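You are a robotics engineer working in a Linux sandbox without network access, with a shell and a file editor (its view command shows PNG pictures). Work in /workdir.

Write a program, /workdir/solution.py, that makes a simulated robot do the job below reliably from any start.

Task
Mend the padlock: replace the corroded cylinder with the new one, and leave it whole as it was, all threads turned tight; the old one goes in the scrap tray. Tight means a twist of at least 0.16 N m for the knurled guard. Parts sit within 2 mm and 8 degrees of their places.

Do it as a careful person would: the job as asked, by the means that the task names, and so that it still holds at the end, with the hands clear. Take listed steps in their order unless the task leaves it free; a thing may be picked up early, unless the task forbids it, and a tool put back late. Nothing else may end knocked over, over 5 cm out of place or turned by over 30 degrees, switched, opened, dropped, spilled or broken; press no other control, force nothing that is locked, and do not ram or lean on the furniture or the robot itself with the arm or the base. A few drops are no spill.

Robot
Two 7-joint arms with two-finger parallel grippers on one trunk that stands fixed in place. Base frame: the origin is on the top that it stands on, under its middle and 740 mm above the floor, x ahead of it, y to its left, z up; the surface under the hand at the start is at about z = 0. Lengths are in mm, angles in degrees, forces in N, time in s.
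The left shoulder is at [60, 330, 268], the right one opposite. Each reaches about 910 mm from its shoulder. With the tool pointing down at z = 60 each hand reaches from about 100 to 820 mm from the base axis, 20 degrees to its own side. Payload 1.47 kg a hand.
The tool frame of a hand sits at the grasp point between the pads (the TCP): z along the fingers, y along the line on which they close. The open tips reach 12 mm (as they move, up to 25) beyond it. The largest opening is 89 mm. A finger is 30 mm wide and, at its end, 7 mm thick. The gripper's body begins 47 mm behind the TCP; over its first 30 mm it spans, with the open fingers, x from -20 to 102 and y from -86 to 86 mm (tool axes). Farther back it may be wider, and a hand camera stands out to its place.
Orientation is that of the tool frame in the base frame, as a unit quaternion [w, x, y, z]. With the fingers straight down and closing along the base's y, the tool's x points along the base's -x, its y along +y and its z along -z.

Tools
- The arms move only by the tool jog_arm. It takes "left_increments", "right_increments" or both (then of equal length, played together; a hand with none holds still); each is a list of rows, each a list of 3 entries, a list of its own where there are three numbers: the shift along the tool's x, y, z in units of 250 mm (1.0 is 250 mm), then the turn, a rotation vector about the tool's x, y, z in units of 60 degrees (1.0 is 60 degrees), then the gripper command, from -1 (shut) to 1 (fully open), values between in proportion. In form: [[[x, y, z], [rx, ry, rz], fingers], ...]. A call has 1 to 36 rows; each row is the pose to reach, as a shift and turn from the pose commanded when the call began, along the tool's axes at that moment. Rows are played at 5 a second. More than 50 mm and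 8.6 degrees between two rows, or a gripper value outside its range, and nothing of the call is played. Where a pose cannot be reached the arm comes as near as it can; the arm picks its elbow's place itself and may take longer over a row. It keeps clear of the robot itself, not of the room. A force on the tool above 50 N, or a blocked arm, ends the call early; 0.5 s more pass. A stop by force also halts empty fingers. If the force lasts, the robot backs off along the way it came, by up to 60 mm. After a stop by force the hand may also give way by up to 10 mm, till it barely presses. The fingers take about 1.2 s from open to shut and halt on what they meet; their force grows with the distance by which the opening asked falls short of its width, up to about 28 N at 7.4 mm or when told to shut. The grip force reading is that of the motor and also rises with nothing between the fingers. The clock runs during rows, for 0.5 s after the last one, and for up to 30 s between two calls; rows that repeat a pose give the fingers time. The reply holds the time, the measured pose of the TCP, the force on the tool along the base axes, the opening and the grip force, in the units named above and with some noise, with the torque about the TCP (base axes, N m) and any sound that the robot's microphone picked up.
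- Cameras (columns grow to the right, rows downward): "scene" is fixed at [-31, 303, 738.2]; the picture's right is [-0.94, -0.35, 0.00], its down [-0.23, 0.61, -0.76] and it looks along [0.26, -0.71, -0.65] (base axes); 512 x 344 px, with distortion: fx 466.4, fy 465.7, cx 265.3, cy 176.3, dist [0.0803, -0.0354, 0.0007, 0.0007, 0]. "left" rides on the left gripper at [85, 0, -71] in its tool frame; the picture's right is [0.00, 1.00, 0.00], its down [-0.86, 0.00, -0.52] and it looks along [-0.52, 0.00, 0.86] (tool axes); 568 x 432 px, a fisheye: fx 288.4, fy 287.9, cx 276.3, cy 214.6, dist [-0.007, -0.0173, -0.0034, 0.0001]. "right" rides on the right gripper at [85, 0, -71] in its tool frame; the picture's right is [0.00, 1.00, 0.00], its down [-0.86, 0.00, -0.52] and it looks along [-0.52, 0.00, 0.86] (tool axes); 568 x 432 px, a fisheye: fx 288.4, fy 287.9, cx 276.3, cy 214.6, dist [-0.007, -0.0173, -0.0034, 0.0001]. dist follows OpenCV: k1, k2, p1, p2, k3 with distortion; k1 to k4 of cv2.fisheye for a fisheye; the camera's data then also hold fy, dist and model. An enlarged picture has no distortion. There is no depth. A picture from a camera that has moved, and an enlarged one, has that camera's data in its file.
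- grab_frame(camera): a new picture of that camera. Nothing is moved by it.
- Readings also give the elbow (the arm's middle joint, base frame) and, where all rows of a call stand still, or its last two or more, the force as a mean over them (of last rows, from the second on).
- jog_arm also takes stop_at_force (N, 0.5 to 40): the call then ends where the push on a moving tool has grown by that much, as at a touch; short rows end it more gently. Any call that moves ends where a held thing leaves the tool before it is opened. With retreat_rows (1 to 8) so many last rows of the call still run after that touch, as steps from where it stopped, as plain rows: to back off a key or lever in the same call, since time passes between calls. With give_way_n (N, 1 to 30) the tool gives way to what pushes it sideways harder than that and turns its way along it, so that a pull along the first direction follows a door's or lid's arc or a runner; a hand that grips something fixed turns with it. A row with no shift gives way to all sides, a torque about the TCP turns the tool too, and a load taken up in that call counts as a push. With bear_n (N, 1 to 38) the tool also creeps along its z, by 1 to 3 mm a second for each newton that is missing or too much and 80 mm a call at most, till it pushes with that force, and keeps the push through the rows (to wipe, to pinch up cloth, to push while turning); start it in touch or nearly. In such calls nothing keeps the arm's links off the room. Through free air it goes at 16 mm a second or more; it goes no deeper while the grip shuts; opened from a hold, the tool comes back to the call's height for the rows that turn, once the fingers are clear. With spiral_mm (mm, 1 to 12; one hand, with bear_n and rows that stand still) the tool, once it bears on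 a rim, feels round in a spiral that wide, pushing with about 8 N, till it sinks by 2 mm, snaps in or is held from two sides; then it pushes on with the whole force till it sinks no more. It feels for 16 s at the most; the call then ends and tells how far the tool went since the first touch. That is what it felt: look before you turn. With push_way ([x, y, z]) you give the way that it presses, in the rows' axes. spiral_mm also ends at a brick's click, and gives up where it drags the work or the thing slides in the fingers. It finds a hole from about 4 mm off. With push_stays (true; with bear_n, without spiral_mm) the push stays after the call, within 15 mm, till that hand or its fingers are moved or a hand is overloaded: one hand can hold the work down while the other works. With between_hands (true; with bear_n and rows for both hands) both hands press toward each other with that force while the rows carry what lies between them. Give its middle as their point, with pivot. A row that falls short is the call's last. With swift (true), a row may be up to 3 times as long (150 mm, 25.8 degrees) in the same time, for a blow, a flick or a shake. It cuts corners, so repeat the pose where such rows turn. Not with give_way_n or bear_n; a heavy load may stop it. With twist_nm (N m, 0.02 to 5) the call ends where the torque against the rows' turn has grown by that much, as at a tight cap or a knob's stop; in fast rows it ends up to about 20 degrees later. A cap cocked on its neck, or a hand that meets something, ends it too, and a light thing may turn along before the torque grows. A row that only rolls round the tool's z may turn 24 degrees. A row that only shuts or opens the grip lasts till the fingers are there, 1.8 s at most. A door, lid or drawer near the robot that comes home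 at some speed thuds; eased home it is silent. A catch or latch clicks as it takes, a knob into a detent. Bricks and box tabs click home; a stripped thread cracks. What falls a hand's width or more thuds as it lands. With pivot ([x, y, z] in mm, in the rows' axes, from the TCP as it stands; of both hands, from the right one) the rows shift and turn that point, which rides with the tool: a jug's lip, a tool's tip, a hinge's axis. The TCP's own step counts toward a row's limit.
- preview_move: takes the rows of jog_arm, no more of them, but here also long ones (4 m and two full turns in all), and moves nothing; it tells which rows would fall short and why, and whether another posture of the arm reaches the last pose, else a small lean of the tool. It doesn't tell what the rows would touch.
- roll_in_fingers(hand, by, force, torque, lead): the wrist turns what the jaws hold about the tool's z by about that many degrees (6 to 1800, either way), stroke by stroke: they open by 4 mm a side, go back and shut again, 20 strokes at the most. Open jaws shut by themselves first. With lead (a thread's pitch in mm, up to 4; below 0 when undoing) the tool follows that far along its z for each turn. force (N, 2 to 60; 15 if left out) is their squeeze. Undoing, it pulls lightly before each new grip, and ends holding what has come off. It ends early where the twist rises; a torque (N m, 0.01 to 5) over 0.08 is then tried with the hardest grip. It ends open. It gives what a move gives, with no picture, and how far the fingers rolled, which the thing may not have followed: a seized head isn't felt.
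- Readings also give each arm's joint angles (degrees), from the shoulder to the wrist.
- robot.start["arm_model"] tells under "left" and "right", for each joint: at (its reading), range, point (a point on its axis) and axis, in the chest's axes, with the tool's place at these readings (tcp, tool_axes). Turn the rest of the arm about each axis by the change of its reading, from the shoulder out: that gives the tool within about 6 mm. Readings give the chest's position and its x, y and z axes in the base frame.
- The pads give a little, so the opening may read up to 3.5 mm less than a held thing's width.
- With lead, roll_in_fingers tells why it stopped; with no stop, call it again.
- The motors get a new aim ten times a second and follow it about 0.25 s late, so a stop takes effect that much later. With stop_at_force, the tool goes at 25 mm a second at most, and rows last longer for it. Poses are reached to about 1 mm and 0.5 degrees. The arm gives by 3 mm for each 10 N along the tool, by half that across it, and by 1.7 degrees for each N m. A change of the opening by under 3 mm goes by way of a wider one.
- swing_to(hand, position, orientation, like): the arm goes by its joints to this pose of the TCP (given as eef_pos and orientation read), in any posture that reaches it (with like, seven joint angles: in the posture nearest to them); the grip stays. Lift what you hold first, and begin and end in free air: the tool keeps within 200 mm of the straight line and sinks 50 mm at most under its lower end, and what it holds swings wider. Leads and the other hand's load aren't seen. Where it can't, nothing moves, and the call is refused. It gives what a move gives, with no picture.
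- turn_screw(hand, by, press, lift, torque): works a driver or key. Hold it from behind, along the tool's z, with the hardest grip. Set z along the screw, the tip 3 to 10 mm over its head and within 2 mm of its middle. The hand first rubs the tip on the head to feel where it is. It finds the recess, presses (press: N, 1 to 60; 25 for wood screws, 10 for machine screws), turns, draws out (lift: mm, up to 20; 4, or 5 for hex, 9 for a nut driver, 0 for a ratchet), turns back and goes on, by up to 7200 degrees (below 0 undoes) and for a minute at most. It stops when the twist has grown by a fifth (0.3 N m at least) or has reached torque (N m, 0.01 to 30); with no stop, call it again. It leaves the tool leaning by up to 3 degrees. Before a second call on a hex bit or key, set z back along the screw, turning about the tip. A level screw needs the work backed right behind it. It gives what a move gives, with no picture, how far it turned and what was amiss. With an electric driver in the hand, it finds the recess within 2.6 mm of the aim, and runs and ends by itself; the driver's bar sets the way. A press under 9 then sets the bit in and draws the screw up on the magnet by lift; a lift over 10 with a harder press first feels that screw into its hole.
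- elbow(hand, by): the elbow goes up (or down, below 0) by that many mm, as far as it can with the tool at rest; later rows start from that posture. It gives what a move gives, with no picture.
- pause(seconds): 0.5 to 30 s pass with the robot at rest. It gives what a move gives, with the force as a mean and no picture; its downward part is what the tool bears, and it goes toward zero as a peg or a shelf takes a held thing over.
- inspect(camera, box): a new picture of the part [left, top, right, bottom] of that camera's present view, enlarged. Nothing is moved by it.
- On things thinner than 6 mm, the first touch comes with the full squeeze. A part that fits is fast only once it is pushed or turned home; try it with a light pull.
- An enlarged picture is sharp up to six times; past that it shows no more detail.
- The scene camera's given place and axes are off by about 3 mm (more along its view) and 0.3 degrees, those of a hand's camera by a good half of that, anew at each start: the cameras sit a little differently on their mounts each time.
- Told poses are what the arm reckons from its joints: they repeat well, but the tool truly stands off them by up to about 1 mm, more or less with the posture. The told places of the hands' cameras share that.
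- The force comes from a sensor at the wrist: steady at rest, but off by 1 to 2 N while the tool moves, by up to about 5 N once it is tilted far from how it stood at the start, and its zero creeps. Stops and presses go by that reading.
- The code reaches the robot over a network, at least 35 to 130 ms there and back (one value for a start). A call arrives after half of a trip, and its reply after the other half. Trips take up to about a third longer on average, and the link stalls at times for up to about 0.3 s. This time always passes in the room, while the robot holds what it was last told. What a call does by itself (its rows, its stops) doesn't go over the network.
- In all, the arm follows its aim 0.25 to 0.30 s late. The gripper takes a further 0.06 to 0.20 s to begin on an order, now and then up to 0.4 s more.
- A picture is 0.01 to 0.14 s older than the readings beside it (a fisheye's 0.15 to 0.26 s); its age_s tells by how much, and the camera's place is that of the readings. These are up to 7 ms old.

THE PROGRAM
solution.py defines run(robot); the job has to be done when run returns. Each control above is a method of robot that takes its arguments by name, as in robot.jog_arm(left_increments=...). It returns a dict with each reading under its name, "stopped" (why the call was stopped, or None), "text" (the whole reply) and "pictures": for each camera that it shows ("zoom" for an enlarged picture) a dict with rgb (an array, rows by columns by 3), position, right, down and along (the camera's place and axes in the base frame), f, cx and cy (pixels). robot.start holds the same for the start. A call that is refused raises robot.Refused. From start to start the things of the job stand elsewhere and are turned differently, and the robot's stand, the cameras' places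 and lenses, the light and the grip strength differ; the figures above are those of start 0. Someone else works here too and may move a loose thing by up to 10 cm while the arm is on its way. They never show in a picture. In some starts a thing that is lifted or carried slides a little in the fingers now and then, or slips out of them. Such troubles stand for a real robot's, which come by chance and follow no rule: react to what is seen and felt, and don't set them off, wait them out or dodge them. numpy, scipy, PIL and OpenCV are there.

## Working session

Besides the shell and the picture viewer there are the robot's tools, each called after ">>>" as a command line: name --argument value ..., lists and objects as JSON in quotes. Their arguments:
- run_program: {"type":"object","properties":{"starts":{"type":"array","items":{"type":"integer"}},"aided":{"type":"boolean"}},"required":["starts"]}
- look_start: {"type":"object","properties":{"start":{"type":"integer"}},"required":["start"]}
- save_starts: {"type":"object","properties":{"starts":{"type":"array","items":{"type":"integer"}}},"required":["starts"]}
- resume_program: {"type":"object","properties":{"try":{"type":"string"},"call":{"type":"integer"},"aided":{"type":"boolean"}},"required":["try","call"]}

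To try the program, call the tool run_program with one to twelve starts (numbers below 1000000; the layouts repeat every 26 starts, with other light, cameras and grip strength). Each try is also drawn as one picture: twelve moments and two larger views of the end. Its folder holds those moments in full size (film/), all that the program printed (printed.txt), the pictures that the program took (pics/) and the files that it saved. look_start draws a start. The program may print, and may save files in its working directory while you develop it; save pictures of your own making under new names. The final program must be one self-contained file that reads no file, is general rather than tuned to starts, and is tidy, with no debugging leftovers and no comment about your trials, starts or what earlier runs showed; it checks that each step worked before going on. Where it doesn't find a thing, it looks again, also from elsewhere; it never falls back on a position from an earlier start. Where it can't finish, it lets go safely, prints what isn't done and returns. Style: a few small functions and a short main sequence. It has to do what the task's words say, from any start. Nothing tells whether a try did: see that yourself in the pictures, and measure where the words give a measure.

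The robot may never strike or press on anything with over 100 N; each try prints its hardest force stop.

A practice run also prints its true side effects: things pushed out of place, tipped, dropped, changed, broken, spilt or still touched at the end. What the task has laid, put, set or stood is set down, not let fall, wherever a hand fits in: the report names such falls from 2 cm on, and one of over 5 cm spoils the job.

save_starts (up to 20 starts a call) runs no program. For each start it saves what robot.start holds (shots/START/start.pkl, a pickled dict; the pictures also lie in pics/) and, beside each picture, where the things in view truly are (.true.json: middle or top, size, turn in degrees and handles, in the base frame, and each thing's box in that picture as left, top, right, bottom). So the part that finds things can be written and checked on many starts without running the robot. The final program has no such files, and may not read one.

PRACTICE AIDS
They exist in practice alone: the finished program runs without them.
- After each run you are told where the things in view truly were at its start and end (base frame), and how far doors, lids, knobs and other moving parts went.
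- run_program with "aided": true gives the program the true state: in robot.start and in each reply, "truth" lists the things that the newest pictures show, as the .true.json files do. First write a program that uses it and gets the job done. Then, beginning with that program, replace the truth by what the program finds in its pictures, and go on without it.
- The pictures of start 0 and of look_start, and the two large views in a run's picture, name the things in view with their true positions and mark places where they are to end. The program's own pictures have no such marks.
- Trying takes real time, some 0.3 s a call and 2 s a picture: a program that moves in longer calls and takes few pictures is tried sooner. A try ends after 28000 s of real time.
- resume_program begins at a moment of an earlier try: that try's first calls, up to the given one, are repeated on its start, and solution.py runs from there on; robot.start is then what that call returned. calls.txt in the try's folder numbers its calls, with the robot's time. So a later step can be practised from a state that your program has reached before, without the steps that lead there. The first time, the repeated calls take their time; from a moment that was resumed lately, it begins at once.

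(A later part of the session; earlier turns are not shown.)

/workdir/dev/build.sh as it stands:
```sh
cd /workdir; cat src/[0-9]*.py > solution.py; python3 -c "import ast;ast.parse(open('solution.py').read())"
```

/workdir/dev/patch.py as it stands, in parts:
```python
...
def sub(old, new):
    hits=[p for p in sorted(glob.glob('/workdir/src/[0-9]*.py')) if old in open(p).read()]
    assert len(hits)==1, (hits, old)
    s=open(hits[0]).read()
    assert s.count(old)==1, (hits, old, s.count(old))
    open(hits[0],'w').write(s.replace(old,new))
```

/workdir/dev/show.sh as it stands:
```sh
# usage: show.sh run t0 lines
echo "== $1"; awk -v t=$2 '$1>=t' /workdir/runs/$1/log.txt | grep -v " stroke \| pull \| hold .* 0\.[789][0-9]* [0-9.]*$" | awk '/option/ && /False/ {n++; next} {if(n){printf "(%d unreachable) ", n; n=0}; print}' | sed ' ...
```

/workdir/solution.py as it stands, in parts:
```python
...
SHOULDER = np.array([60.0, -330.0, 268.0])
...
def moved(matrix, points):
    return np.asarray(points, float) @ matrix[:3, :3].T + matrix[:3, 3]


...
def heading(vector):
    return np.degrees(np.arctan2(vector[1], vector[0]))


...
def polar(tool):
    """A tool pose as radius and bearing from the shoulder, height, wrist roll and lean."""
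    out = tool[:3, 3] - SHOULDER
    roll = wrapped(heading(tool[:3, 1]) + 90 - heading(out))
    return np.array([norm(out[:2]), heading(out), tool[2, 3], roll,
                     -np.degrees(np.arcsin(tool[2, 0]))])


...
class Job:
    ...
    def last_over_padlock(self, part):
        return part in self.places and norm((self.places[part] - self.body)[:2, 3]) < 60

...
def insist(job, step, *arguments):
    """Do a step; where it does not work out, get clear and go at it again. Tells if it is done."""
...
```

```bash
cd /workdir && sh dev/show.sh 029_start21 250 90; cat dev/reg.py | head -60
```

```text
== 029_start21
250 option 218 -12.93 [251.8 -60.2 28.8][-0.5 0.9 54.6]v [331. 54.6 28.8 -0. 1. ] 259.42 True
267 set down knurled guard [251.8 -60.1 12.4][0.5 -0.1 -35. ] True 0.79
274 elbow -24.7 -4.7 None
280 elbow -17.6 -8.9 None
285 elbow -20.1 -6.3 None
286 option 6 0 [170.1 -497. 280. ][-0. 0. -56.6]v [200. -56.6 280. 0. -0. ] 287.15 True
289 see scrap tray [163.8 -484.2 15.2][0. -0. 63.7] 0.91 268.42 flipped 0.22 0
295 see corroded cylinder [199.5 -310.5 105.8][0.1 -0. -88.9] 0.89 42.47 flipped 0.97 22.1
303 grasp corroded cylinder [199.5 -310.6 136.8][0.3 -0.1 -0. ]v 20.0 19.96 [0. 0.2 0.5] 27.6
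307 option 30 4.48 [166.3 -484.6 54.8][0. 0.3 -11. ]v [187.6 -55.5 54.8 44.5 0.3] 117.58 True
314 DROP corroded cylinder [167. -484.5 127.9][-0.2 0.6 -10.7]v 11 16
314 TROUBLE TEST drop of the corroded cylinder
328 elbow 21.0 9.5 None
329 option 6 0 [176. -492.9 280. ][-0. 0. -54.5]v [200. -54.5 280. 0. -0. ] 287.15 True
335 elbow -19.2 -11.4 None
336 see scrap tray [161.6 -470.2 15.3][0. -0.1 64.8] 0.93 243.52 flipped 0.34 0
348 elbow 17.1 6.2 None
349 option 6 0 [42.6 -130.8 280. ][-0. -0. 95.]v [200. 95. 280. 0. -0.] 287.15 True
354 elbow 19.4 9.7 None
355 see corroded cylinder [-18.1 -333.2 10. ][1.5 90. -1.5] 0.6 10.13 flipped 0.6 9.8
355 leaning [-18.2 -334.1 9.7][-10.2 89.7 -11.7] 0.72 15.77
355 option 4 9.73 [-78. -331.2 140. ][-0. -0. 178.1]v [138.1 -179.5 140. -2.4 -0. ] 134.17 True
368 see corroded cylinder [-20.4 -327.1 10.3][67.9 70.2 -67.9] 0.3 0 flipped 0.26 0
368 leaning [-20.7 -323.9 10.4][-69.4 68.1 78. ] 0.27 0.71
368 option 6 0 [423.5 -507.3 280. ][-0. 0. -26.]v [404.5 -26. 280. 0. -0. ] 418.31 True
380 see corroded cylinder [438.7 -515.4 17. ][-0. 0. -21.4] 0.01 0 flipped 0.01 0
380 option 6 0 [217.8 -199.3 280. ][-0. -0. 39.6]v [204.9 39.6 280. 0. -0. ] 289.32 True
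388 elbow 22.3 8.6 None
389 see corroded cylinder [236.9 -180.4 6.6][-74.3 51.8 -19.4] 0.38 0 flipped 0.31 0
389 leaning [236.7 -180.6 9.1][-68.4 63.1 -7.4] 0.42 0
389 option 6 0 [49.4 -40.6 280. ][-0. -0. 92.1]v [289.5 92.1 280. 0. -0. ] 335.68 True
395 elbow 29.9 18.4 None
396 elbow 18.4 10.5 None
397 see corroded cylinder [53.5 2.2 7.5][11.9 121.4 121.4] 0.31 0 flipped 0.22 0
397 option 6 0 [45.5 -21.5 280. ][-0. -0. 92.7]v [308.8 92.7 280. 0. -0. ] 348.26 True
400 see corroded cylinder [30. 14.7 10. ][-22.1 88. 22.1] 0.47 0 flipped 0.38 0
400 leaning [29.9 15.1 11.5][-22.2 89.7 19.6] 0.55 0
(3 unreachable) 400 option 4 100 [44.9 -21.1 280.2][-0. -0.5 92.6]v [309.3 92.8 280.2 -0.2 -0.3] 347.49 True
404 see corroded cylinder [23.5 19.8 9.8][-113.9 17.2 -111.7] 0.48 0 flipped 0.42 0
404 leaning [23.8 20.9 13.1][27.2 -86.5 -25.6] 0.52 12.28
404 option 6 0 [193.1 -479.3 280. ][-0. 0. -48.3]v [200. -48.3 280. 0. -0. ] 287.15 True
414 elbow -26.6 -6.2 None
415 see corroded cylinder [204.4 -493. 9.8][-91.9 -35.5 -71.3] 0.26 2.01 flipped 0.17 2.07
415 option 6 0 [198.5 -474.3 280. ][-0. 0. -46.2]v [200. -46.2 280. 0. -0. ] 287.15 True
418 see corroded cylinder [164.5 -426.4 21. ][-0. 0. -71.5] 0.67 26.21 flipped 0.92 34.83
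449 elbow 19.9 3.6 None
450 option 6 0 [245.7 -404.3 280. ][-0. 0. -21.8]v [200. -21.8 280. 0. -0. ] 287.15 True
455 elbow -16.5 -4.8 None
456 see new cylinder [254.1 -407.6 16.8][-0.1 0. -112.5] 0.95 62.44 flipped 0.93 38.5
458 option 119 4.88 [254.1 -407.6 40.8][-0. 0.1 -22.5]v [209.1 -21.8 40.8 -0.7 0.1] 134.77 True
464 see new cylinder [254.3 -407.8 16.9][0. 0. -112.6] 0.98 73.87 flipped 0.98 45.93
472 grasp new cylinder [254.5 -407.4 40.6][0. -0.2 -22.3]v 20.0 19.96 [-0. 0.8 0.5] 28.2
480 DROP new cylinder [233.6 -351.1 154.1][-0.1 0.2 -11.4]v 5 14
480 TROUBLE TEST drop of the new cylinder
487 see new cylinder [198.8 -310.6 102.9][0. -0. -92.3] 0.33 0 flipped 0.43 0.33
487 wrong colour
490 see new cylinder [198.9 -307. 103. ][0. 0.1 -90.4] 0.35 0 flipped 0.33 0
490 wrong colour
494 see new cylinder [198.7 -313.2 103.2][-0. -0. -92.6] 0.27 0 flipped 0.3 0
494 wrong colour
508 elbow -14.9 -11.3 None
509 option 6 0 [256.3 -368.5 280. ][-0. 0. -11.1]v [200. -11.1 280. 0. -0. ] 287.15 True
513 see new cylinder [259.1 -369.9 9.9][-86.5 -43. -63.4] 0.99 38.7 flipped 0.99 38.37
513 option 7 8.28 [274.2 -311.9 140. ][-0. -0. 75.4]v [215. 4.8 140. 70.6 -0. ] 182.94 True
519 see new cylinder [260. -371.5 9.8][69.9 -60.9 41.4] 0.82 46.97 flipped 0.74 51.89
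520 option 4 60.16 [256.5 -380.9 32.1][19.7 -25.5 73.7]v [203. -14.5 32.1 90.1 -30. ] 164.54 True
524 see new cylinder [258.7 -371.5 9.8][-79.9 -61.8 -79.8] 0.81 37.83 flipped 0.88 40.54
524 option 4 60.53 [256.2 -380.9 32.1][19.7 -25.5 73.5]v [202.7 -14.5 32.1 89.9 -30. ] 163.98 True
528 see new cylinder [259. -371.2 10. ][58.3 -75.6 58.4] 0.84 39.58 flipped 0.76 37.34
536 grasp new cylinder [256.8 -380.5 32.3][19.9 -25.6 73.7]v 14.7 14.93 [-0.2 0.9 0.5] 28.0
540 option 179 69.65 [298.7 -504.9 32.2][-24.2 -27.4 -80.2]v [295.9 -36.2 32.2 -46.5 -33.5] 155.3 True
556 TROUBLE the new cylinder has tipped in the fingers
558 option 196 69.55 [269.8 -523.5 32.1][12.5 -27.3 48.2]v [285.4 -42.7 32.1 92. -29.2] 239.22 True
572 TROUBLE the new cylinder has tipped in the fingers
574 option 293 69.45 [276.3 -515.8 36.7][4.6 -10. 49.1]v [285.1 -40.7 36.7 89.9 -10.7] 213.19 True
588 set down new cylinder [276.3 -516.3 13.6][38.2 -85.7 37.8] True 3.15
596 elbow -24.6 -4.9 None
606 elbow 20.4 6.7 None
607 option 6 0 [254.2 -496.7 280. ][-0. 0. -40.6]v [255.9 -40.6 280. 0. -0. ] 315.35 True
613 elbow -21.9 -8.1 None
614 see new cylinder [277.5 -516.3 9.7][-98.6 -24.4 -81.8] 1.0 42.32 flipped 1.0 41.98
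614 option 7 8.6 [239.2 -562.5 139.6][-0. 0. -129.7]v [293.5 -52.4 139.6 -77.3 -0. ] 247.75 True
620 see new cylinder [278. -515.4 9.9][-97.3 -45.6 -97.4] 0.88 52.57 flipped 0.58 44.64
622 option 18 42.22 [278. -515.4 29.9][-0. 0. -129.8]v [286.2 -40.4 29.9 -89.4 0. ] 210.36 True
625 see new cylinder [277.8 -515.5 10.2][-97.2 -45.7 -97.4] 0.84 48.59 flipped 0.56 39.63
630 grasp new cylinder [277.7 -515.3 30.1][-0.1 0. -129.9]v 14.7 14.93 [0.1 1.1 0.6] 27.6
633 option 233 71.68 [107.9 -107.9 29.7][-0.1 0.2 32.8]v [227.2 77.8 29.7 -45. 0.2] 152.18 True
654 set down new cylinder [108.4 -107.6 10.7][25.6 -87.1 25.8] True 0.66
669 elbow -21.4 -10.3 None
670 option 6 0 [105.9 -135.3 280. ][-0. -0. 76.7]v [200. 76.7 280. 0. -0. ] 287.15 True
from ov import *
import glob,re,pickle,os
np.set_printoptions(suppress=True,precision=1,linewidth=200)
PARTS={p.name:p for p in (S.COVER,S.GUARD,S.OLD,S.NEW,S.TRAY)}
def poses(line):
    out=[]
    for a,b,v in re.findall(r'\[([^\]]*)\]\[([^\]]*)\](v?)',line):
        m=S.pose(np.array(a.split(),float),np.array(b.split(),float))
        out.append(m@S.about('x',-180) if v else m)
    return out
M=S.pose((85,0,-71),(0,-31.13,0))@S.about('z',90)
def zooms(run):
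    """(file, line, view, tool) for each zoom of a run"""
    s=int(run.split('start')[1])
    c0=cam_of(pic(f'/workdir/runs/{run}/pics/000_right.png'))
    d=pickle.load(open(f'/workdir/shots/{s%26}/start.pkl','rb'))
    err=c0[:3,3]-(np.array(d['right_eef_pos'])+[-85,0,71]) if s<26 else np.zeros(3)
    lines=[l for l in open(f'/workdir/runs/{run}/log.txt') if re.match(r"\d+ (camera|see|hold|body) ",l)]
    fs=sorted(glob.glob(f'/workdir/runs/{run}/pics/*zoom.png'),key=lambda f:int(os.path.basename(f).split('_')[0]))
    assert len(fs)==len(lines),(len(fs),len(lines))
    off=np.array(re.search(r'\[([^\]]*)\]',lines[0]).group(1).split(),float)
    for f,l in zip(fs,lines):
        p=pic(f); p['position']=p['position']-err; t=cam_of(p)@S.inv(M)
        w=float(l.split()[-1]) if ' hold ' in l else 89
        yield os.path.basename(f)[:-9],l,S.View(p,t@S.pose(off)@M,[(t,S.hand_boxes(w)[4:])]),t
def part_of(l): return [p for n,p in PARTS.items() if n in l][0]
```

```bash
cd /workdir/dev && cat patch.py && python3 - <<'E'
from patch import sub
sub('''    if job.last_over_padlock(part):
        spots[1:1] = moved(job.body, [(x, 0, 20) for x in (0, -22, 22)])
    return spots
''','''    if job.last_over_padlock(part):
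        spots[1:1] = moved(job.body, [(x, 0, 20) for x in (0, -22, 22)])
    return [spot for spot in spots if abs(heading(spot - SHOULDER)) < 135]
''')
E
cat > final.sh <<'E'
cd /workdir; cat src/[0-9]*.py | grep -v '# DEV$' > solution.py; python3 -c "import ast;ast.parse(open('solution.py').read())"
E
cd ..; sh dev/final.sh; grep -n "DEV\|log(" solution.py | head; wc -l solution.py; tail -c 300 solution.py; sh dev/build.sh
```

```text
import glob
def sub(old, new):
    hits=[p for p in sorted(glob.glob('/workdir/src/[0-9]*.py')) if old in open(p).read()]
    assert len(hits)==1, (hits, old)
    s=open(hits[0]).read()
    assert s.count(old)==1, (hits, old, s.count(old))
    open(hits[0],'w').write(s.replace(old,new))
511:    return np.log(sample(view.image, view.pixels(points)) ** 2 / 256 + 6)
1426 solution.py
 on", put_on, COVER, 31, 3))


def run(robot):
    job, steps = Job(robot), list(STEPS)
    while steps and insist(job, *steps[0][1:]):
        steps.pop(0)
    insist(job, retreat)
    left = "; ".join(step[0] for step in steps)
    print(f"Not done: {left}." if left else "The padlock is mended.")
```

>>> run_program --starts '[63,54,60,71,56,84,77,65,67,72,73,61]'

```text
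start 63: the program ran to its end; ended at 777 s after 521 calls; force stops 0; side effects: none; picture: runs/030_start63/film.png
truly, at the start (base frame, mm): new cylinder middle [108.0, -243.0, 17.0], turned 16.0 degrees; knurled guard middle [198.0, -260.0, 112.0], turned -90.0 degrees; weather cover middle [198.0, -260.0, 109.0], turned -90.0 degrees; corroded cylinder middle [198.0, -260.0, 103.0], turned -90.0 degrees; scrap top [254.0, -433.0, 4.0], turned -114.0 degrees; leaflet middle [468.0, -286.0, 133.0], turned -78.0 degrees; scrap tray middle [254.0, -433.0, 15.0], turned -114.0 degrees; knurled nut middle [253.0, 105.0, 5.0], turned -90.0 degrees; padlock body middle [198.0, -260.0, 58.0], turned -90.0 degrees; leaflet middle [447.0, 300.0, 133.0], turned -90.0 degrees; steel collar middle [248.0, 185.0, 4.0], turned -90.0 degrees
truly, at the end (base frame, mm): new cylinder middle [198.0, -260.0, 103.0], turned -92.0 degrees; knurled guard middle [198.0, -260.0, 112.0], turned -92.0 degrees; weather cover middle [198.0, -260.0, 109.0], turned -91.0 degrees; corroded cylinder middle [256.0, -434.0, 21.0], turned -118.0 degrees; scrap top [254.0, -433.0, 4.0], turned -114.0 degrees; padlock body middle [198.0, -260.0, 58.0], turned -91.0 degrees; leaflet middle [468.0, -286.0, 133.0], turned -78.0 degrees; scrap tray middle [254.0, -433.0, 15.0], turned -114.0 degrees; leaflet middle [447.0, 300.0, 133.0], turned -90.0 degrees; dial lock body middle [248.0, 477.0, 58.0], turned -90.0 degrees; steel collar middle [248.0, 185.0, 4.0], turned -90.0 degrees
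The padlock is mended.

start 54: the program ran to its end; ended at 804 s after 537 calls; force stops 0; side effects: none; picture: runs/030_start54/film.png
truly, at the start (base frame, mm): new cylinder middle [57.0, -208.0, 17.0], turned -29.0 degrees; knurled guard middle [198.0, -360.0, 112.0], turned -90.0 degrees; weather cover middle [198.0, -360.0, 109.0], turned -90.0 degrees; corroded cylinder middle [198.0, -360.0, 103.0], turned -90.0 degrees; scrap top [177.0, -533.0, 4.0], turned -78.0 degrees; knurled nut middle [253.0, 5.0, 5.0], turned -90.0 degrees; leaflet middle [447.0, 200.0, 133.0], turned -90.0 degrees; steel collar middle [248.0, 85.0, 4.0], turned -90.0 degrees; number dial middle [158.0, 20.0, 4.0], turned 10.0 degrees; number dial middle [158.0, 95.0, 4.0], turned 175.0 degrees; scrap tray middle [177.0, -533.0, 15.0], turned -78.0 degrees
truly, at the end (base frame, mm): new cylinder middle [198.0, -360.0, 103.0], turned -92.0 degrees; knurled guard middle [198.0, -360.0, 112.0], turned -83.0 degrees; weather cover middle [198.0, -360.0, 109.0], turned -91.0 degrees; corroded cylinder middle [178.0, -532.0, 21.0], turned -105.0 degrees; scrap top [177.0, -533.0, 4.0], turned -78.0 degrees; padlock body middle [198.0, -360.0, 58.0], turned -91.0 degrees; leaflet middle [476.0, -360.0, 133.0], turned -89.0 degrees; leaflet middle [447.0, 200.0, 133.0], turned -90.0 degrees; scrap tray middle [177.0, -533.0, 15.0], turned -78.0 degrees; dial lock body middle [248.0, 377.0, 58.0], turned -90.0 degrees
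The padlock is mended.

start 60: the program ran to its end; ended at 768 s after 529 calls; force stops 0; side effects: none; picture: runs/030_start60/film.png
truly, at the start (base frame, mm): new cylinder middle [250.0, -301.0, 17.0], turned -63.0 degrees; knurled guard middle [198.0, -310.0, 112.0], turned -90.0 degrees; weather cover middle [198.0, -310.0, 109.0], turned -90.0 degrees; corroded cylinder middle [198.0, -310.0, 103.0], turned -90.0 degrees; scrap top [184.0, -505.0, 4.0], turned -94.0 degrees; leaflet middle [407.0, -208.0, 133.0], turned -82.0 degrees; knurled nut middle [253.0, 55.0, 5.0], turned -90.0 degrees; leaflet middle [447.0, 250.0, 133.0], turned -90.0 degrees; steel collar middle [248.0, 135.0, 4.0], turned -90.0 degrees; number dial middle [158.0, 70.0, 4.0], turned 10.0 degrees; padlock body middle [198.0, -310.0, 58.0], turned -90.0 degrees; scrap tray middle [184.0, -505.0, 15.0], turned -94.0 degrees; number dial middle [158.0, 145.0, 4.0], turned 175.0 degrees; number dial middle [83.0, 60.0, 4.0], turned 80.0 degrees
truly, at the end (base frame, mm): new cylinder middle [198.0, -310.0, 103.0], turned -91.0 degrees; knurled guard middle [198.0, -310.0, 112.0], turned -78.0 degrees; weather cover middle [198.0, -310.0, 109.0], turned -91.0 degrees; corroded cylinder middle [186.0, -504.0, 21.0], turned -99.0 degrees; scrap top [185.0, -505.0, 4.0], turned -94.0 degrees; padlock body middle [198.0, -310.0, 58.0], turned -91.0 degrees; leaflet middle [407.0, -208.0, 133.0], turned -82.0 degrees; leaflet middle [447.0, 250.0, 133.0], turned -90.0 degrees; scrap tray middle [185.0, -505.0, 15.0], turned -94.0 degrees; dial lock body middle [248.0, 427.0, 58.0], turned -90.0 degrees
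The padlock is mended.

start 71: the program ran to its end; ended at 795 s after 543 calls; force stops 0; side effects: none; picture: runs/030_start71/film.png
truly, at the start (base frame, mm): new cylinder middle [63.0, -205.0, 17.0], turned 80.0 degrees; knurled guard middle [198.0, -260.0, 112.0], turned -90.0 degrees; weather cover middle [198.0, -260.0, 109.0], turned -90.0 degrees; corroded cylinder middle [198.0, -260.0, 103.0], turned -90.0 degrees; scrap top [192.0, -436.0, 4.0], turned -103.0 degrees; leaflet middle [382.0, -163.0, 133.0], turned -86.0 degrees; scrap tray middle [192.0, -436.0, 15.0], turned -103.0 degrees; padlock body middle [198.0, -260.0, 58.0], turned -90.0 degrees; knurled nut middle [253.0, 105.0, 5.0], turned -90.0 degrees
truly, at the end (base frame, mm): new cylinder middle [198.0, -260.0, 103.0], turned -90.0 degrees; knurled guard middle [198.0, -260.0, 112.0], turned -99.0 degrees; weather cover middle [198.0, -260.0, 109.0], turned -90.0 degrees; corroded cylinder middle [183.0, -434.0, 21.0], turned -80.0 degrees; scrap top [192.0, -436.0, 4.0], turned -103.0 degrees; padlock body middle [198.0, -260.0, 58.0], turned -91.0 degrees; leaflet middle [382.0, -163.0, 133.0], turned -86.0 degrees; scrap tray middle [192.0, -436.0, 15.0], turned -103.0 degrees; leaflet middle [447.0, 300.0, 133.0], turned -90.0 degrees; dial lock body middle [248.0, 477.0, 58.0], turned -90.0 degrees; steel collar middle [248.0, 185.0, 4.0], turned -90.0 degrees
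The padlock is mended.

start 56: the program ran to its end; ended at 759 s after 521 calls; force stops 0; side effects: none; picture: runs/030_start56/film.png
truly, at the start (base frame, mm): new cylinder middle [150.0, -71.0, 17.0], turned -16.0 degrees; knurled guard middle [198.0, -260.0, 112.0], turned -90.0 degrees; weather cover middle [198.0, -260.0, 109.0], turned -90.0 degrees; corroded cylinder middle [198.0, -260.0, 103.0], turned -90.0 degrees; scrap top [310.0, -261.0, 4.0], turned 94.0 degrees; leaflet middle [503.0, -296.0, 133.0], turned -85.0 degrees; padlock body middle [198.0, -260.0, 58.0], turned -90.0 degrees; scrap tray middle [310.0, -261.0, 15.0], turned 94.0 degrees; knurled nut middle [253.0, 105.0, 5.0], turned -90.0 degrees
truly, at the end (base frame, mm): new cylinder middle [198.0, -260.0, 103.0], turned -90.0 degrees; knurled guard middle [198.0, -260.0, 112.0], turned -88.0 degrees; weather cover middle [198.0, -260.0, 109.0], turned -90.0 degrees; corroded cylinder middle [311.0, -261.0, 21.0], turned -73.0 degrees; scrap top [310.0, -260.0, 4.0], turned 94.0 degrees; padlock body middle [198.0, -260.0, 58.0], turned -90.0 degrees; scrap tray middle [310.0, -260.0, 15.0], turned 94.0 degrees; leaflet middle [503.0, -296.0, 133.0], turned -85.0 degrees; leaflet middle [447.0, 300.0, 133.0], turned -90.0 degrees; dial lock body middle [248.0, 477.0, 58.0], turned -90.0 degrees; steel collar middle [248.0, 185.0, 4.0], turned -90.0 degrees
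Trouble: the weather cover is not where it was expected.
The padlock is mended.

start 84: the program ran to its end; ended at 862 s after 596 calls; force stops 0; side effects: none; picture: runs/030_start84/film.png
truly, at the start (base frame, mm): new cylinder middle [189.0, -211.0, 17.0], turned 160.0 degrees; knurled guard middle [198.0, -360.0, 112.0], turned -90.0 degrees; weather cover middle [198.0, -360.0, 109.0], turned -90.0 degrees; corroded cylinder middle [198.0, -360.0, 103.0], turned -90.0 degrees; scrap top [101.0, -519.0, 4.0], turned -112.0 degrees; scrap tray middle [101.0, -519.0, 15.0], turned -112.0 degrees; knurled nut middle [253.0, 5.0, 5.0], turned -90.0 degrees; leaflet middle [446.0, -261.0, 133.0], turned -84.0 degrees; leaflet middle [447.0, 200.0, 133.0], turned -90.0 degrees; steel collar middle [248.0, 85.0, 4.0], turned -90.0 degrees; number dial middle [158.0, 20.0, 4.0], turned 10.0 degrees
truly, at the end (base frame, mm): new cylinder middle [198.0, -360.0, 103.0], turned -90.0 degrees; knurled guard middle [198.0, -360.0, 112.0], turned -157.0 degrees; weather cover middle [198.0, -360.0, 109.0], turned -91.0 degrees; corroded cylinder middle [103.0, -520.0, 21.0], turned -122.0 degrees; scrap top [101.0, -519.0, 4.0], turned -112.0 degrees; padlock body middle [198.0, -360.0, 58.0], turned -91.0 degrees; leaflet middle [446.0, -261.0, 133.0], turned -84.0 degrees; leaflet middle [447.0, 200.0, 133.0], turned -90.0 degrees; dial lock body middle [248.0, 377.0, 58.0], turned -90.0 degrees; scrap tray middle [101.0, -519.0, 15.0], turned -112.0 degrees
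Trouble: the knurled guard is not where it was expected.
Trouble: the knurled guard slipped out of the fingers.
The padlock is mended.

start 77: the program ran to its end; ended at 797 s after 527 calls; force stops 0; side effects: none; picture: runs/030_start77/film.png
truly, at the start (base frame, mm): new cylinder middle [196.0, -261.0, 17.0], turned 51.0 degrees; knurled guard middle [198.0, -360.0, 112.0], turned -90.0 degrees; weather cover middle [198.0, -360.0, 109.0], turned -90.0 degrees; corroded cylinder middle [198.0, -360.0, 103.0], turned -90.0 degrees; scrap top [222.0, -537.0, 4.0], turned -97.0 degrees; leaflet middle [390.0, -328.0, 133.0], turned -92.0 degrees; knurled nut middle [253.0, 5.0, 5.0], turned -90.0 degrees; leaflet middle [447.0, 200.0, 133.0], turned -90.0 degrees; steel collar middle [248.0, 85.0, 4.0], turned -90.0 degrees; number dial middle [158.0, 20.0, 4.0], turned 10.0 degrees; scrap tray middle [222.0, -537.0, 15.0], turned -97.0 degrees; padlock body middle [198.0, -360.0, 58.0], turned -90.0 degrees; number dial middle [158.0, 95.0, 4.0], turned 175.0 degrees; number dial middle [83.0, 10.0, 4.0], turned 80.0 degrees
truly, at the end (base frame, mm): new cylinder middle [198.0, -360.0, 103.0], turned -90.0 degrees; knurled guard middle [198.0, -360.0, 112.0], turned -94.0 degrees; weather cover middle [198.0, -360.0, 109.0], turned -90.0 degrees; corroded cylinder middle [223.0, -536.0, 21.0], turned -96.0 degrees; scrap top [222.0, -537.0, 4.0], turned -97.0 degrees; padlock body middle [198.0, -360.0, 58.0], turned -89.0 degrees; leaflet middle [390.0, -328.0, 133.0], turned -92.0 degrees; leaflet middle [447.0, 200.0, 133.0], turned -90.0 degrees; scrap tray middle [222.0, -537.0, 15.0], turned -97.0 degrees; dial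 lock body middle [248.0, 377.0, 58.0], turned -90.0 degrees
The padlock is mended.

start 65: the program ran to its end; ended at 919 s after 599 calls; force stops 0; side effects: none; picture: runs/030_start65/film.png
truly, at the start (base frame, mm): new cylinder middle [214.0, -385.0, 17.0], turned 29.0 degrees; knurled guard middle [198.0, -260.0, 112.0], turned -90.0 degrees; weather cover middle [198.0, -260.0, 109.0], turned -90.0 degrees; corroded cylinder middle [198.0, -260.0, 103.0], turned -90.0 degrees; scrap top [105.0, -142.0, 4.0], turned -126.0 degrees; leaflet middle [471.0, -286.0, 133.0], turned -77.0 degrees; knurled nut middle [253.0, 105.0, 5.0], turned -90.0 degrees; padlock body middle [198.0, -260.0, 58.0], turned -90.0 degrees; leaflet middle [447.0, 300.0, 133.0], turned -90.0 degrees; steel collar middle [248.0, 185.0, 4.0], turned -90.0 degrees; number dial middle [158.0, 120.0, 4.0], turned 10.0 degrees
truly, at the end (base frame, mm): new cylinder middle [198.0, -260.0, 103.0], turned -91.0 degrees; knurled guard middle [198.0, -260.0, 112.0], turned -99.0 degrees; weather cover middle [198.0, -260.0, 109.0], turned -91.0 degrees; corroded cylinder middle [105.0, -141.0, 21.0], turned -58.0 degrees; scrap top [105.0, -142.0, 4.0], turned -126.0 degrees; padlock body middle [198.0, -260.0, 58.0], turned -91.0 degrees; leaflet middle [471.0, -286.0, 133.0], turned -77.0 degrees; leaflet middle [447.0, 300.0, 133.0], turned -90.0 degrees; scrap tray middle [105.0, -142.0, 15.0], turned -126.0 degrees; dial lock body middle [248.0, 477.0, 58.0], turned -90.0 degrees; steel collar middle [248.0, 185.0, 4.0], turned -90.0 degrees
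The padlock is mended.

start 67: the program ran to its end; ended at 835 s after 558 calls; force stops 0; side effects: none; picture: runs/030_start67/film.png
truly, at the start (base frame, mm): new cylinder middle [145.0, -204.0, 17.0], turned 101.0 degrees; knurled guard middle [198.0, -360.0, 112.0], turned -90.0 degrees; weather cover middle [198.0, -360.0, 109.0], turned -90.0 degrees; corroded cylinder middle [198.0, -360.0, 103.0], turned -90.0 degrees; scrap top [199.0, -533.0, 4.0], turned -57.0 degrees; knurled nut middle [253.0, 5.0, 5.0], turned -90.0 degrees; leaflet middle [447.0, 200.0, 133.0], turned -90.0 degrees; scrap tray middle [199.0, -533.0, 15.0], turned -57.0 degrees; steel collar middle [248.0, 85.0, 4.0], turned -90.0 degrees; number dial middle [158.0, 20.0, 4.0], turned 10.0 degrees
truly, at the end (base frame, mm): new cylinder middle [198.0, -360.0, 103.0], turned -90.0 degrees; knurled guard middle [198.0, -360.0, 112.0], turned -116.0 degrees; weather cover middle [198.0, -360.0, 109.0], turned -91.0 degrees; corroded cylinder middle [200.0, -534.0, 21.0], turned -145.0 degrees; scrap top [199.0, -533.0, 4.0], turned -57.0 degrees; padlock body middle [198.0, -360.0, 58.0], turned -91.0 degrees; leaflet middle [417.0, -359.0, 133.0], turned -87.0 degrees; leaflet middle [447.0, 200.0, 133.0], turned -90.0 degrees; scrap tray middle [199.0, -533.0, 15.0], turned -57.0 degrees; dial lock body middle [248.0, 377.0, 58.0], turned -90.0 degrees
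Trouble: the knurled guard slipped out of the fingers.
The padlock is mended.

start 72: the program ran to its end; ended at 862 s after 602 calls; force stops 0; side effects: none; picture: runs/030_start72/film.png
truly, at the start (base frame, mm): new cylinder middle [145.0, -212.0, 17.0], turned -15.0 degrees; knurled guard middle [198.0, -310.0, 112.0], turned -90.0 degrees; weather cover middle [198.0, -310.0, 109.0], turned -90.0 degrees; corroded cylinder middle [198.0, -310.0, 103.0], turned -90.0 degrees; scrap top [190.0, -490.0, 4.0], turned -130.0 degrees; knurled nut middle [253.0, 55.0, 5.0], turned -90.0 degrees; steel collar middle [248.0, 135.0, 4.0], turned -90.0 degrees; number dial middle [158.0, 70.0, 4.0], turned 10.0 degrees; padlock body middle [198.0, -310.0, 58.0], turned -90.0 degrees; leaflet middle [447.0, 250.0, 133.0], turned -90.0 degrees; number dial middle [158.0, 145.0, 4.0], turned 175.0 degrees
truly, at the end (base frame, mm): new cylinder middle [198.0, -310.0, 103.0], turned -90.0 degrees; knurled guard middle [198.0, -310.0, 112.0], turned -5.0 degrees; weather cover middle [198.0, -310.0, 109.0], turned -91.0 degrees; corroded cylinder middle [192.0, -490.0, 21.0], turned -140.0 degrees; scrap top [190.0, -490.0, 4.0], turned -130.0 degrees; padlock body middle [198.0, -310.0, 58.0], turned -91.0 degrees; leaflet middle [477.0, -355.0, 133.0], turned -81.0 degrees; leaflet middle [447.0, 250.0, 133.0], turned -90.0 degrees; scrap tray middle [190.0, -490.0, 15.0], turned -130.0 degrees; dial lock body middle [248.0, 427.0, 58.0], turned -90.0 degrees
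Trouble: the knurled guard is not where it was expected.
The padlock is mended.

start 73: the program ran to its end; ended at 742 s after 502 calls; force stops 0; side effects: none; picture: runs/030_start73/film.png
truly, at the start (base frame, mm): new cylinder middle [254.0, -408.0, 17.0], turned -113.0 degrees; knurled guard middle [198.0, -310.0, 112.0], turned -90.0 degrees; weather cover middle [198.0, -310.0, 109.0], turned -90.0 degrees; corroded cylinder middle [198.0, -310.0, 103.0], turned -90.0 degrees; scrap top [164.0, -484.0, 4.0], turned -116.0 degrees; leaflet middle [433.0, -255.0, 133.0], turned -88.0 degrees; knurled nut middle [253.0, 55.0, 5.0], turned -90.0 degrees; leaflet middle [447.0, 250.0, 133.0], turned -90.0 degrees; steel collar middle [248.0, 135.0, 4.0], turned -90.0 degrees; number dial middle [158.0, 70.0, 4.0], turned 10.0 degrees; padlock body middle [198.0, -310.0, 58.0], turned -90.0 degrees; scrap tray middle [164.0, -484.0, 15.0], turned -116.0 degrees; number dial middle [158.0, 145.0, 4.0], turned 175.0 degrees
truly, at the end (base frame, mm): new cylinder middle [198.0, -310.0, 103.0], turned -91.0 degrees; knurled guard middle [198.0, -310.0, 112.0], turned -91.0 degrees; weather cover middle [198.0, -310.0, 109.0], turned -91.0 degrees; corroded cylinder middle [166.0, -484.0, 21.0], turned -100.0 degrees; scrap top [164.0, -484.0, 4.0], turned -116.0 degrees; padlock body middle [198.0, -310.0, 58.0], turned -91.0 degrees; leaflet middle [433.0, -255.0, 133.0], turned -88.0 degrees; leaflet middle [447.0, 250.0, 133.0], turned -90.0 degrees; scrap tray middle [164.0, -484.0, 15.0], turned -116.0 degrees; dial lock body middle [248.0, 427.0, 58.0], turned -90.0 degrees
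The padlock is mended.

start 61: the program ran to its end; ended at 770 s after 528 calls; force stops 0; side effects: none; picture: runs/030_start61/film.png
truly, at the start (base frame, mm): new cylinder middle [116.0, -222.0, 17.0], turned -11.0 degrees; knurled guard middle [198.0, -360.0, 112.0], turned -90.0 degrees; weather cover middle [198.0, -360.0, 109.0], turned -90.0 degrees; corroded cylinder middle [198.0, -360.0, 103.0], turned -90.0 degrees; scrap top [122.0, -482.0, 4.0], turned -118.0 degrees; leaflet middle [447.0, 200.0, 133.0], turned -90.0 degrees; knurled nut middle [253.0, 5.0, 5.0], turned -90.0 degrees; steel collar middle [248.0, 85.0, 4.0], turned -90.0 degrees; number dial middle [158.0, 20.0, 4.0], turned 10.0 degrees; number dial middle [158.0, 95.0, 4.0], turned 175.0 degrees; leaflet middle [431.0, -380.0, 133.0], turned -90.0 degrees; scrap tray middle [122.0, -482.0, 15.0], turned -118.0 degrees
truly, at the end (base frame, mm): new cylinder middle [198.0, -360.0, 103.0], turned -90.0 degrees; knurled guard middle [198.0, -360.0, 112.0], turned -86.0 degrees; weather cover middle [198.0, -360.0, 109.0], turned -91.0 degrees; corroded cylinder middle [113.0, -478.0, 21.0], turned -111.0 degrees; scrap top [122.0, -482.0, 4.0], turned -118.0 degrees; padlock body middle [198.0, -360.0, 58.0], turned -91.0 degrees; leaflet middle [431.0, -380.0, 133.0], turned -90.0 degrees; leaflet middle [447.0, 200.0, 133.0], turned -90.0 degrees; scrap tray middle [122.0, -482.0, 15.0], turned -118.0 degrees; dial lock body middle [248.0, 377.0, 58.0], turned -90.0 degrees
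The padlock is mended.
```

```bash
cd /workdir && mkdir -p dev/v24 && cp src/*.py dev/v24/ && for d in runs/030_*; do echo "$d: $(grep -h ' tighten ' $d/log.txt | sed 's/.*\] \[//' | tr -s ' ' | awk '{print $(NF-4),$(NF-3),$(NF-2),$(NF-1),$NF, "n=" NF}' | tr '\n' '|') pressed: $(grep -h ' pressed ' $d/log.txt | awk '{print $5}' | tr '\n' ' ') retrace $(grep -c retrace $d/log.txt) nudged $(grep -c nudged $d/log.txt)"; done
```

```text
runs/030_start54: 21 16 24 25 26] n=17| pressed: 0.02 0.32 0.32  retrace 0 nudged 0
runs/030_start56: 22 23 26 22 28] n=17| pressed: 1.02 1.32 1.22  retrace 0 nudged 0
runs/030_start60: 20 23 25 25 27] n=16| pressed: 0.02 0.22 -0.08  retrace 0 nudged 0
runs/030_start61: 24 22 24 25 30] n=21| pressed: 0.32 0.72 0.42  retrace 0 nudged 0
runs/030_start63: 21 22 23 26 26] n=11| pressed: -0.58 -0.38 -0.18  retrace 0 nudged 0
runs/030_start65: 23 23 22 27 28] n=18| pressed: 0.02 0.12 -0.18  retrace 0 nudged 0
runs/030_start67: 22 22 24 24 27] n=12| pressed: -0.18 0.42 0.02  retrace 0 nudged 0
runs/030_start71: 23 22 26 26 27] n=18| pressed: 0.22 0.32 0.32  retrace 0 nudged 0
runs/030_start72: 21 23 24 24 27] n=17| pressed: -0.28 0.12 -0.18  retrace 0 nudged 0
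runs/030_start73: 26 20 26 25 28] n=21| pressed: 0.12 0.32 0.12  retrace 0 nudged 0
runs/030_start77: 22 20 27 26 26] n=15| pressed: -0.18 0.22 -0.18  retrace 0 nudged 0
runs/030_start84: 14 13 24 27 25] n=18| pressed: 0.22 0.52 0.02  retrace 0 nudged 0
```

```bash
cd /workdir && for r in 84 67; do t=$(grep "slipped out" runs/030_start$r/log.txt | head -1 | cut -d' ' -f1); sh dev/show.sh 030_start$r $((t-25)) 26; done; grep -h "stop:" runs/030_*/log.txt | cut -d' ' -f2- | sed 's/row [0-9]*/row N/' | cut -c1-110 | sort | uniq -c
```

```text
== 030_start84
528 elbow -16.2 -12.3 None
529 elbow -12.3 -5.5 None
530 see knurled guard [245.4 -476.2 11. ][0.1 0. -0.4] 0.67 18.05 flipped 0.46 0
530 option 10 7.05 [245.4 -476.2 141. ][-0. 0. -38.3]v [236.1 -38.3 141. 0. -0. ] 200.1 True
534 see knurled guard [245.1 -477.2 11.2][-0.1 -0.1 1.4] 0.84 35.72 flipped 0.38 7.24
536 option 92 1.0 [245.1 -477.1 29.1][0.1 -0.2 -103.6]v [236.4 -38.5 29.1 -65.1 -0. ] 159.98 True
541 see knurled guard [245.2 -477.7 12. ][0. -0. 4.5] 0.68 49.03 flipped 0.47 28.03
549 grasp knurled guard [245.4 -478.6 29.8][0.1 0.1 -100.9]v 34.0 33.67 [0.6 0.1 0.4] 27.8
551 TROUBLE the knurled guard slipped out of the fingers
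566 elbow 16.9 5.9 None
568 option 6 0 [230.3 -461.1 280. ][-0. 0. -37.6]v [214.9 -37.6 280. 0. -0. ] 293.9 True
573 elbow -19.1 -9.1 None
574 see knurled guard [253.7 -476.3 11.2][-0. -0.1 8.4] 0.61 14.27 flipped 0.39 0
574 leaning [253.1 -475.9 6.6][-1.1 -1.2 9.4] 0.76 49.78
574 option 10 7.06 [253.7 -476.3 141.2][-0. 0. -37.1]v [242.7 -37.1 141.2 0. -0. ] 205.48 True
578 see knurled guard [252.8 -476.5 10.7][0.1 -0.3 -127.4] 0.82 48.13 flipped 0.49 0
580 option 75 0.74 [252.8 -476.4 28.6][-0.2 -0.2 22.6]v [242.1 -37.2 28.6 59.8 -0.1] 165.18 True
585 see knurled guard [252.3 -477.5 11. ][0.1 -0.2 13.5] 0.84 78.27 flipped 0.51 18.4
590 grasp knurled guard [252.5 -477.3 29. ][0.1 -0.3 28.2]v 33.6 33.67 [0.5 0.1 0.5] 28.3
598 body [197.6 -359.7 99.8][0. -0. -89.2] 0.61 38.43
606 mount knurled guard [-0.1 -0.6 5.1] [0.7 0.2 0.8]
735 stop: stopped in row 5 (right hand): the torque grew by the amount asked; the commanded pose is now the me
745 pressed knurled guard 0.52 [0. 0.4 1.1]
750 see knurled guard [198.1 -360.1 112.1][-0.2 0. -88.9] 0.8 57.7 flipped 0.54 34.4
778 tighten [197.5 -360.3 130. ][-0.1 0.1 14.9]v [0.6 -0.1 0.2] [0 0 13 13 14 18 19 21 22 19 21 21 17 14 13 24 27 25]
785 elbow -27.4 -6.7 None
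== 030_start67
501 elbow 16.1 5.3 None
502 option 6 0 [190.5 -108. 280. ][-0. -0. 59.6]v [257.5 59.6 280. 0. -0. ] 316.27 True
505 see knurled guard [202.7 -83.2 11.3][0.1 -0. 3.6] 0.84 45.36 flipped 0.48 4.85
507 option 106 0.0 [202.7 -83.2 29.2][0. -0. 63.6]v [285.1 60. 29.2 3.7 -0.1] 209.05 True
512 see knurled guard [203.9 -82.9 12.4][0. 0. -26.3] 0.84 65.27 flipped 0.59 43.47
520 grasp knurled guard [203.6 -83.2 31.4][-0. 0.1 64. ]v 33.1 33.67 [-0.3 -0.2 0.2] 28.3
522 TROUBLE the knurled guard slipped out of the fingers
538 elbow -19.4 -12.8 None
539 elbow -12.8 -7.3 None
540 option 6 0 [190.9 -107.9 280. ][-0. -0. 59.5]v [257.8 59.5 280. 0. -0. ] 316.44 True
547 elbow 27.2 9.3 None
548 see knurled guard [202.6 -82.1 11.3][0.1 -0. 12.3] 0.74 46.19 flipped 0.47 12.05
550 option 106 0.0 [202.6 -82.2 29.2][0. -0.1 87.3]v [285.9 60.1 29.2 27.3 -0.1] 209.77 True
555 see knurled guard [203.7 -82. 12.4][0. 0. -34.2] 0.83 64.17 flipped 0.59 45.87
563 grasp knurled guard [203.4 -81.6 30.7][0.1 0.1 86.1]v 33.6 33.67 [-0.3 0.2 0. ] 28.4
572 body [196.7 -360.1 99.7][-0. -0.1 -89.8] 0.71 70.68
582 mount knurled guard [0.4 -0.2 5.2] [0.8 -0.3 -0.3]
713 stop: stopped in row 5 (right hand): the torque grew by the amount asked; the commanded pose is now the me
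723 pressed knurled guard 0.42 [-0.2 0.8 1.1]
728 see knurled guard [197.3 -359.7 111.8][0.3 -0.5 -90. ] 0.88 59.8 flipped 0.57 26.33
748 tighten [197.8 -359.8 129.7][0. 0.2 20.7]v [-0.5 -0.2 -0. ] [0 0 8 15 16 18 18 22 22 24 24 27]
756 elbow -27.4 -4.8 None
765 elbow 21.2 9.4 None
767 option 6 0 [41.8 -538.5 280. ][-0. 0. -95.]v [209.2 -95. 280. 0. -0. ] 291.27 True
775 elbow -28.8 -2.4 None
776 see weather cover [36.3 -564.2 16.6][-0.1 0. 174.5] 0.98 131.16 flipped 0.62 78.42
     12 stop: stopped in row N (right hand): it sank and bears again, or is held from two sides; the commanded pos
     12 stop: stopped in row N (right hand): the torque grew by the amount asked; the commanded pose is now the me
```

```bash
cd /workdir/dev && python3 - <<'E'
from patch import sub
sub('''    insist(job, retreat)
    left = "; ".join(step[0] for step in steps)
    print(f"Not done: {left}." if left else "The padlock is mended.")
''','''    left = [step[0] for step in steps]
    if not insist(job, retreat):
        left.append("set down what is held and take the hand away")
    print(f"Not done: {'; '.join(left)}." if left else "The padlock is mended.")
''')
sub('''        except (Again, arm.robot.Refused) as trouble:
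''','''        except (Again, arm.robot.Refused, *UNREADABLE) as trouble:
''')
sub('''SEEN = 0.55
''','''SEEN = 0.55
# what is raised by a picture in which there is nothing to measure
UNREADABLE = (ValueError, cv2.error)
''')
sub('''    for cost, tool in options[:60]:
''','''    for _, tool in options[:60]:
''')
sub('''len(options), cost, tool, polar(tool)''','''len(options), _, tool, polar(tool)''')
E
cd .. && sh dev/final.sh && python3 - <<'E'
import ast, re
src=open('/workdir/solution.py').read()
tree=ast.parse(src)
loads=[n.id for n in ast.walk(tree) if isinstance(n,ast.Name) and isinstance(n.ctx,ast.Load)]
attrs=[n.attr for n in ast.walk(tree) if isinstance(n,ast.Attribute) and isinstance(n.ctx,ast.Load)]
for n in ast.walk(tree):
    if isinstance(n,(ast.FunctionDef,ast.ClassDef)) and n.name not in loads+attrs and not n.name.startswith('__'): print('unused def',n.name)
    if isinstance(n,ast.Attribute) and isinstance(n.ctx,ast.Store) and n.attr not in attrs: print('unused attr',n.attr)
    if isinstance(n,ast.FunctionDef):
        st={m.id for m in ast.walk(n) if isinstance(m,ast.Name) and isinstance(m.ctx,ast.Store)}|{a.arg for a in n.args.args}
        ld={m.id for m in ast.walk(n) if isinstance(m,ast.Name) and isinstance(m.ctx,ast.Load)}
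        u=st-ld-{'_','self','_eye'}
        if u: print('unused local',n.name,u)
for n in tree.body:
    if isinstance(n,ast.Assign):
        for t in ast.walk(n.targets[0]):
            if isinstance(t,ast.Name) and t.id not in loads: print('unused const',t.id)
import builtins
defined={m.id for m in ast.walk(tree) if isinstance(m,ast.Name) and isinstance(m.ctx,ast.Store)}|{a.arg for m in ast.walk(tree) if isinstance(m,ast.arguments) for a in m.args+[x for x in (m.vararg,m.kwarg) if x]}|{m.name for m in ast.walk(tree) if isinstance(m,(ast.FunctionDef,ast.ClassDef,ast.ExceptHandler))}|{(a.asname or a.name) for m in ast.walk(tree) if isinstance(m,(ast.Import,ast.ImportFrom)) for a in m.names}|set(dir(builtins))
print('undefined',set(loads)-defined)
print('long',[i+1 for i,l in enumerate(src.split('\n')) if len(l)>100])
print('blank runs',[src[:m.start()].count('\n') for m in re.finditer(r'\n{4,}',src)])
print('sections',[ (src[:m.start()].count('\n'), len(m.group(1))) for m in re.finditer(r'(\n+)# -----',src)])
fs=sorted(((n.end_lineno-n.lineno+1,n.name) for n in ast.walk(tree) if isinstance(n,ast.FunctionDef)),reverse=True)
print(len(fs),fs[:8]); print(re.findall(r'open\(|print\(|start \d|run \d|trial|DEV',src))
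E
python3 -c "import sys; sys.path.insert(0,'/workdir'); import solution; print('imports fine')"; rm -rf __pycache__; grep -n "#" solution.py
```

```text
unused def run
undefined set()
long []
blank runs []
sections [(30, 3), (74, 3), (197, 3), (334, 3), (500, 3), (634, 3), (897, 3), (1107, 3), (1278, 3)]
138 [(26, 'fit'), (24, 'mount'), (21, 'pick_up'), (19, 'look_for'), (18, 'unscrew'), (18, 'scan'), (18, 'deep_grips'), (17, 'scrap')]
['print(', 'print(']
imports fine
22:# what is raised by a picture in which there is nothing to measure
34:# ---------------------------------------------------------------- poses
78:# ---------------------------------------------------------------- shapes
168:# width: between the pads; bite: how far the fingertips reach down it; seat: its middle over the
169:# body's top; looks, fits: the turns after which it looks the same, and is as it was; turns: those
170:# at which it has a side to be gripped by or to lie on
194:# length, width and height of the cradle's plate and cheeks, the body, its spigot and its boss
196:# place and size of the arm's column and flange, and of the camera mast's foot and bracket
201:# ---------------------------------------------------------------- pictures
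203:# share: how much of the outline lies on edges; proof: the length of edge that it accounts for,
204:# less a penalty for the rest
338:# ---------------------------------------------------------------- the arm
504:# ---------------------------------------------------------------- the bench
638:# ---------------------------------------------------------------- getting about and finding
640:# the shifts and turns by which a pose may differ from its guess
901:# ---------------------------------------------------------------- taking and setting down
1111:# ---------------------------------------------------------------- work on the padlock
1282:# ---------------------------------------------------------------- the steps
```

```bash
cd /workdir && mkdir -p dev/v25 && cp src/*.py dev/v25/ && cp solution.py dev/v25/final.py && md5sum solution.py
```

```text
8b55d2fe59998fad66acc5d51fb00cd9  solution.py
```

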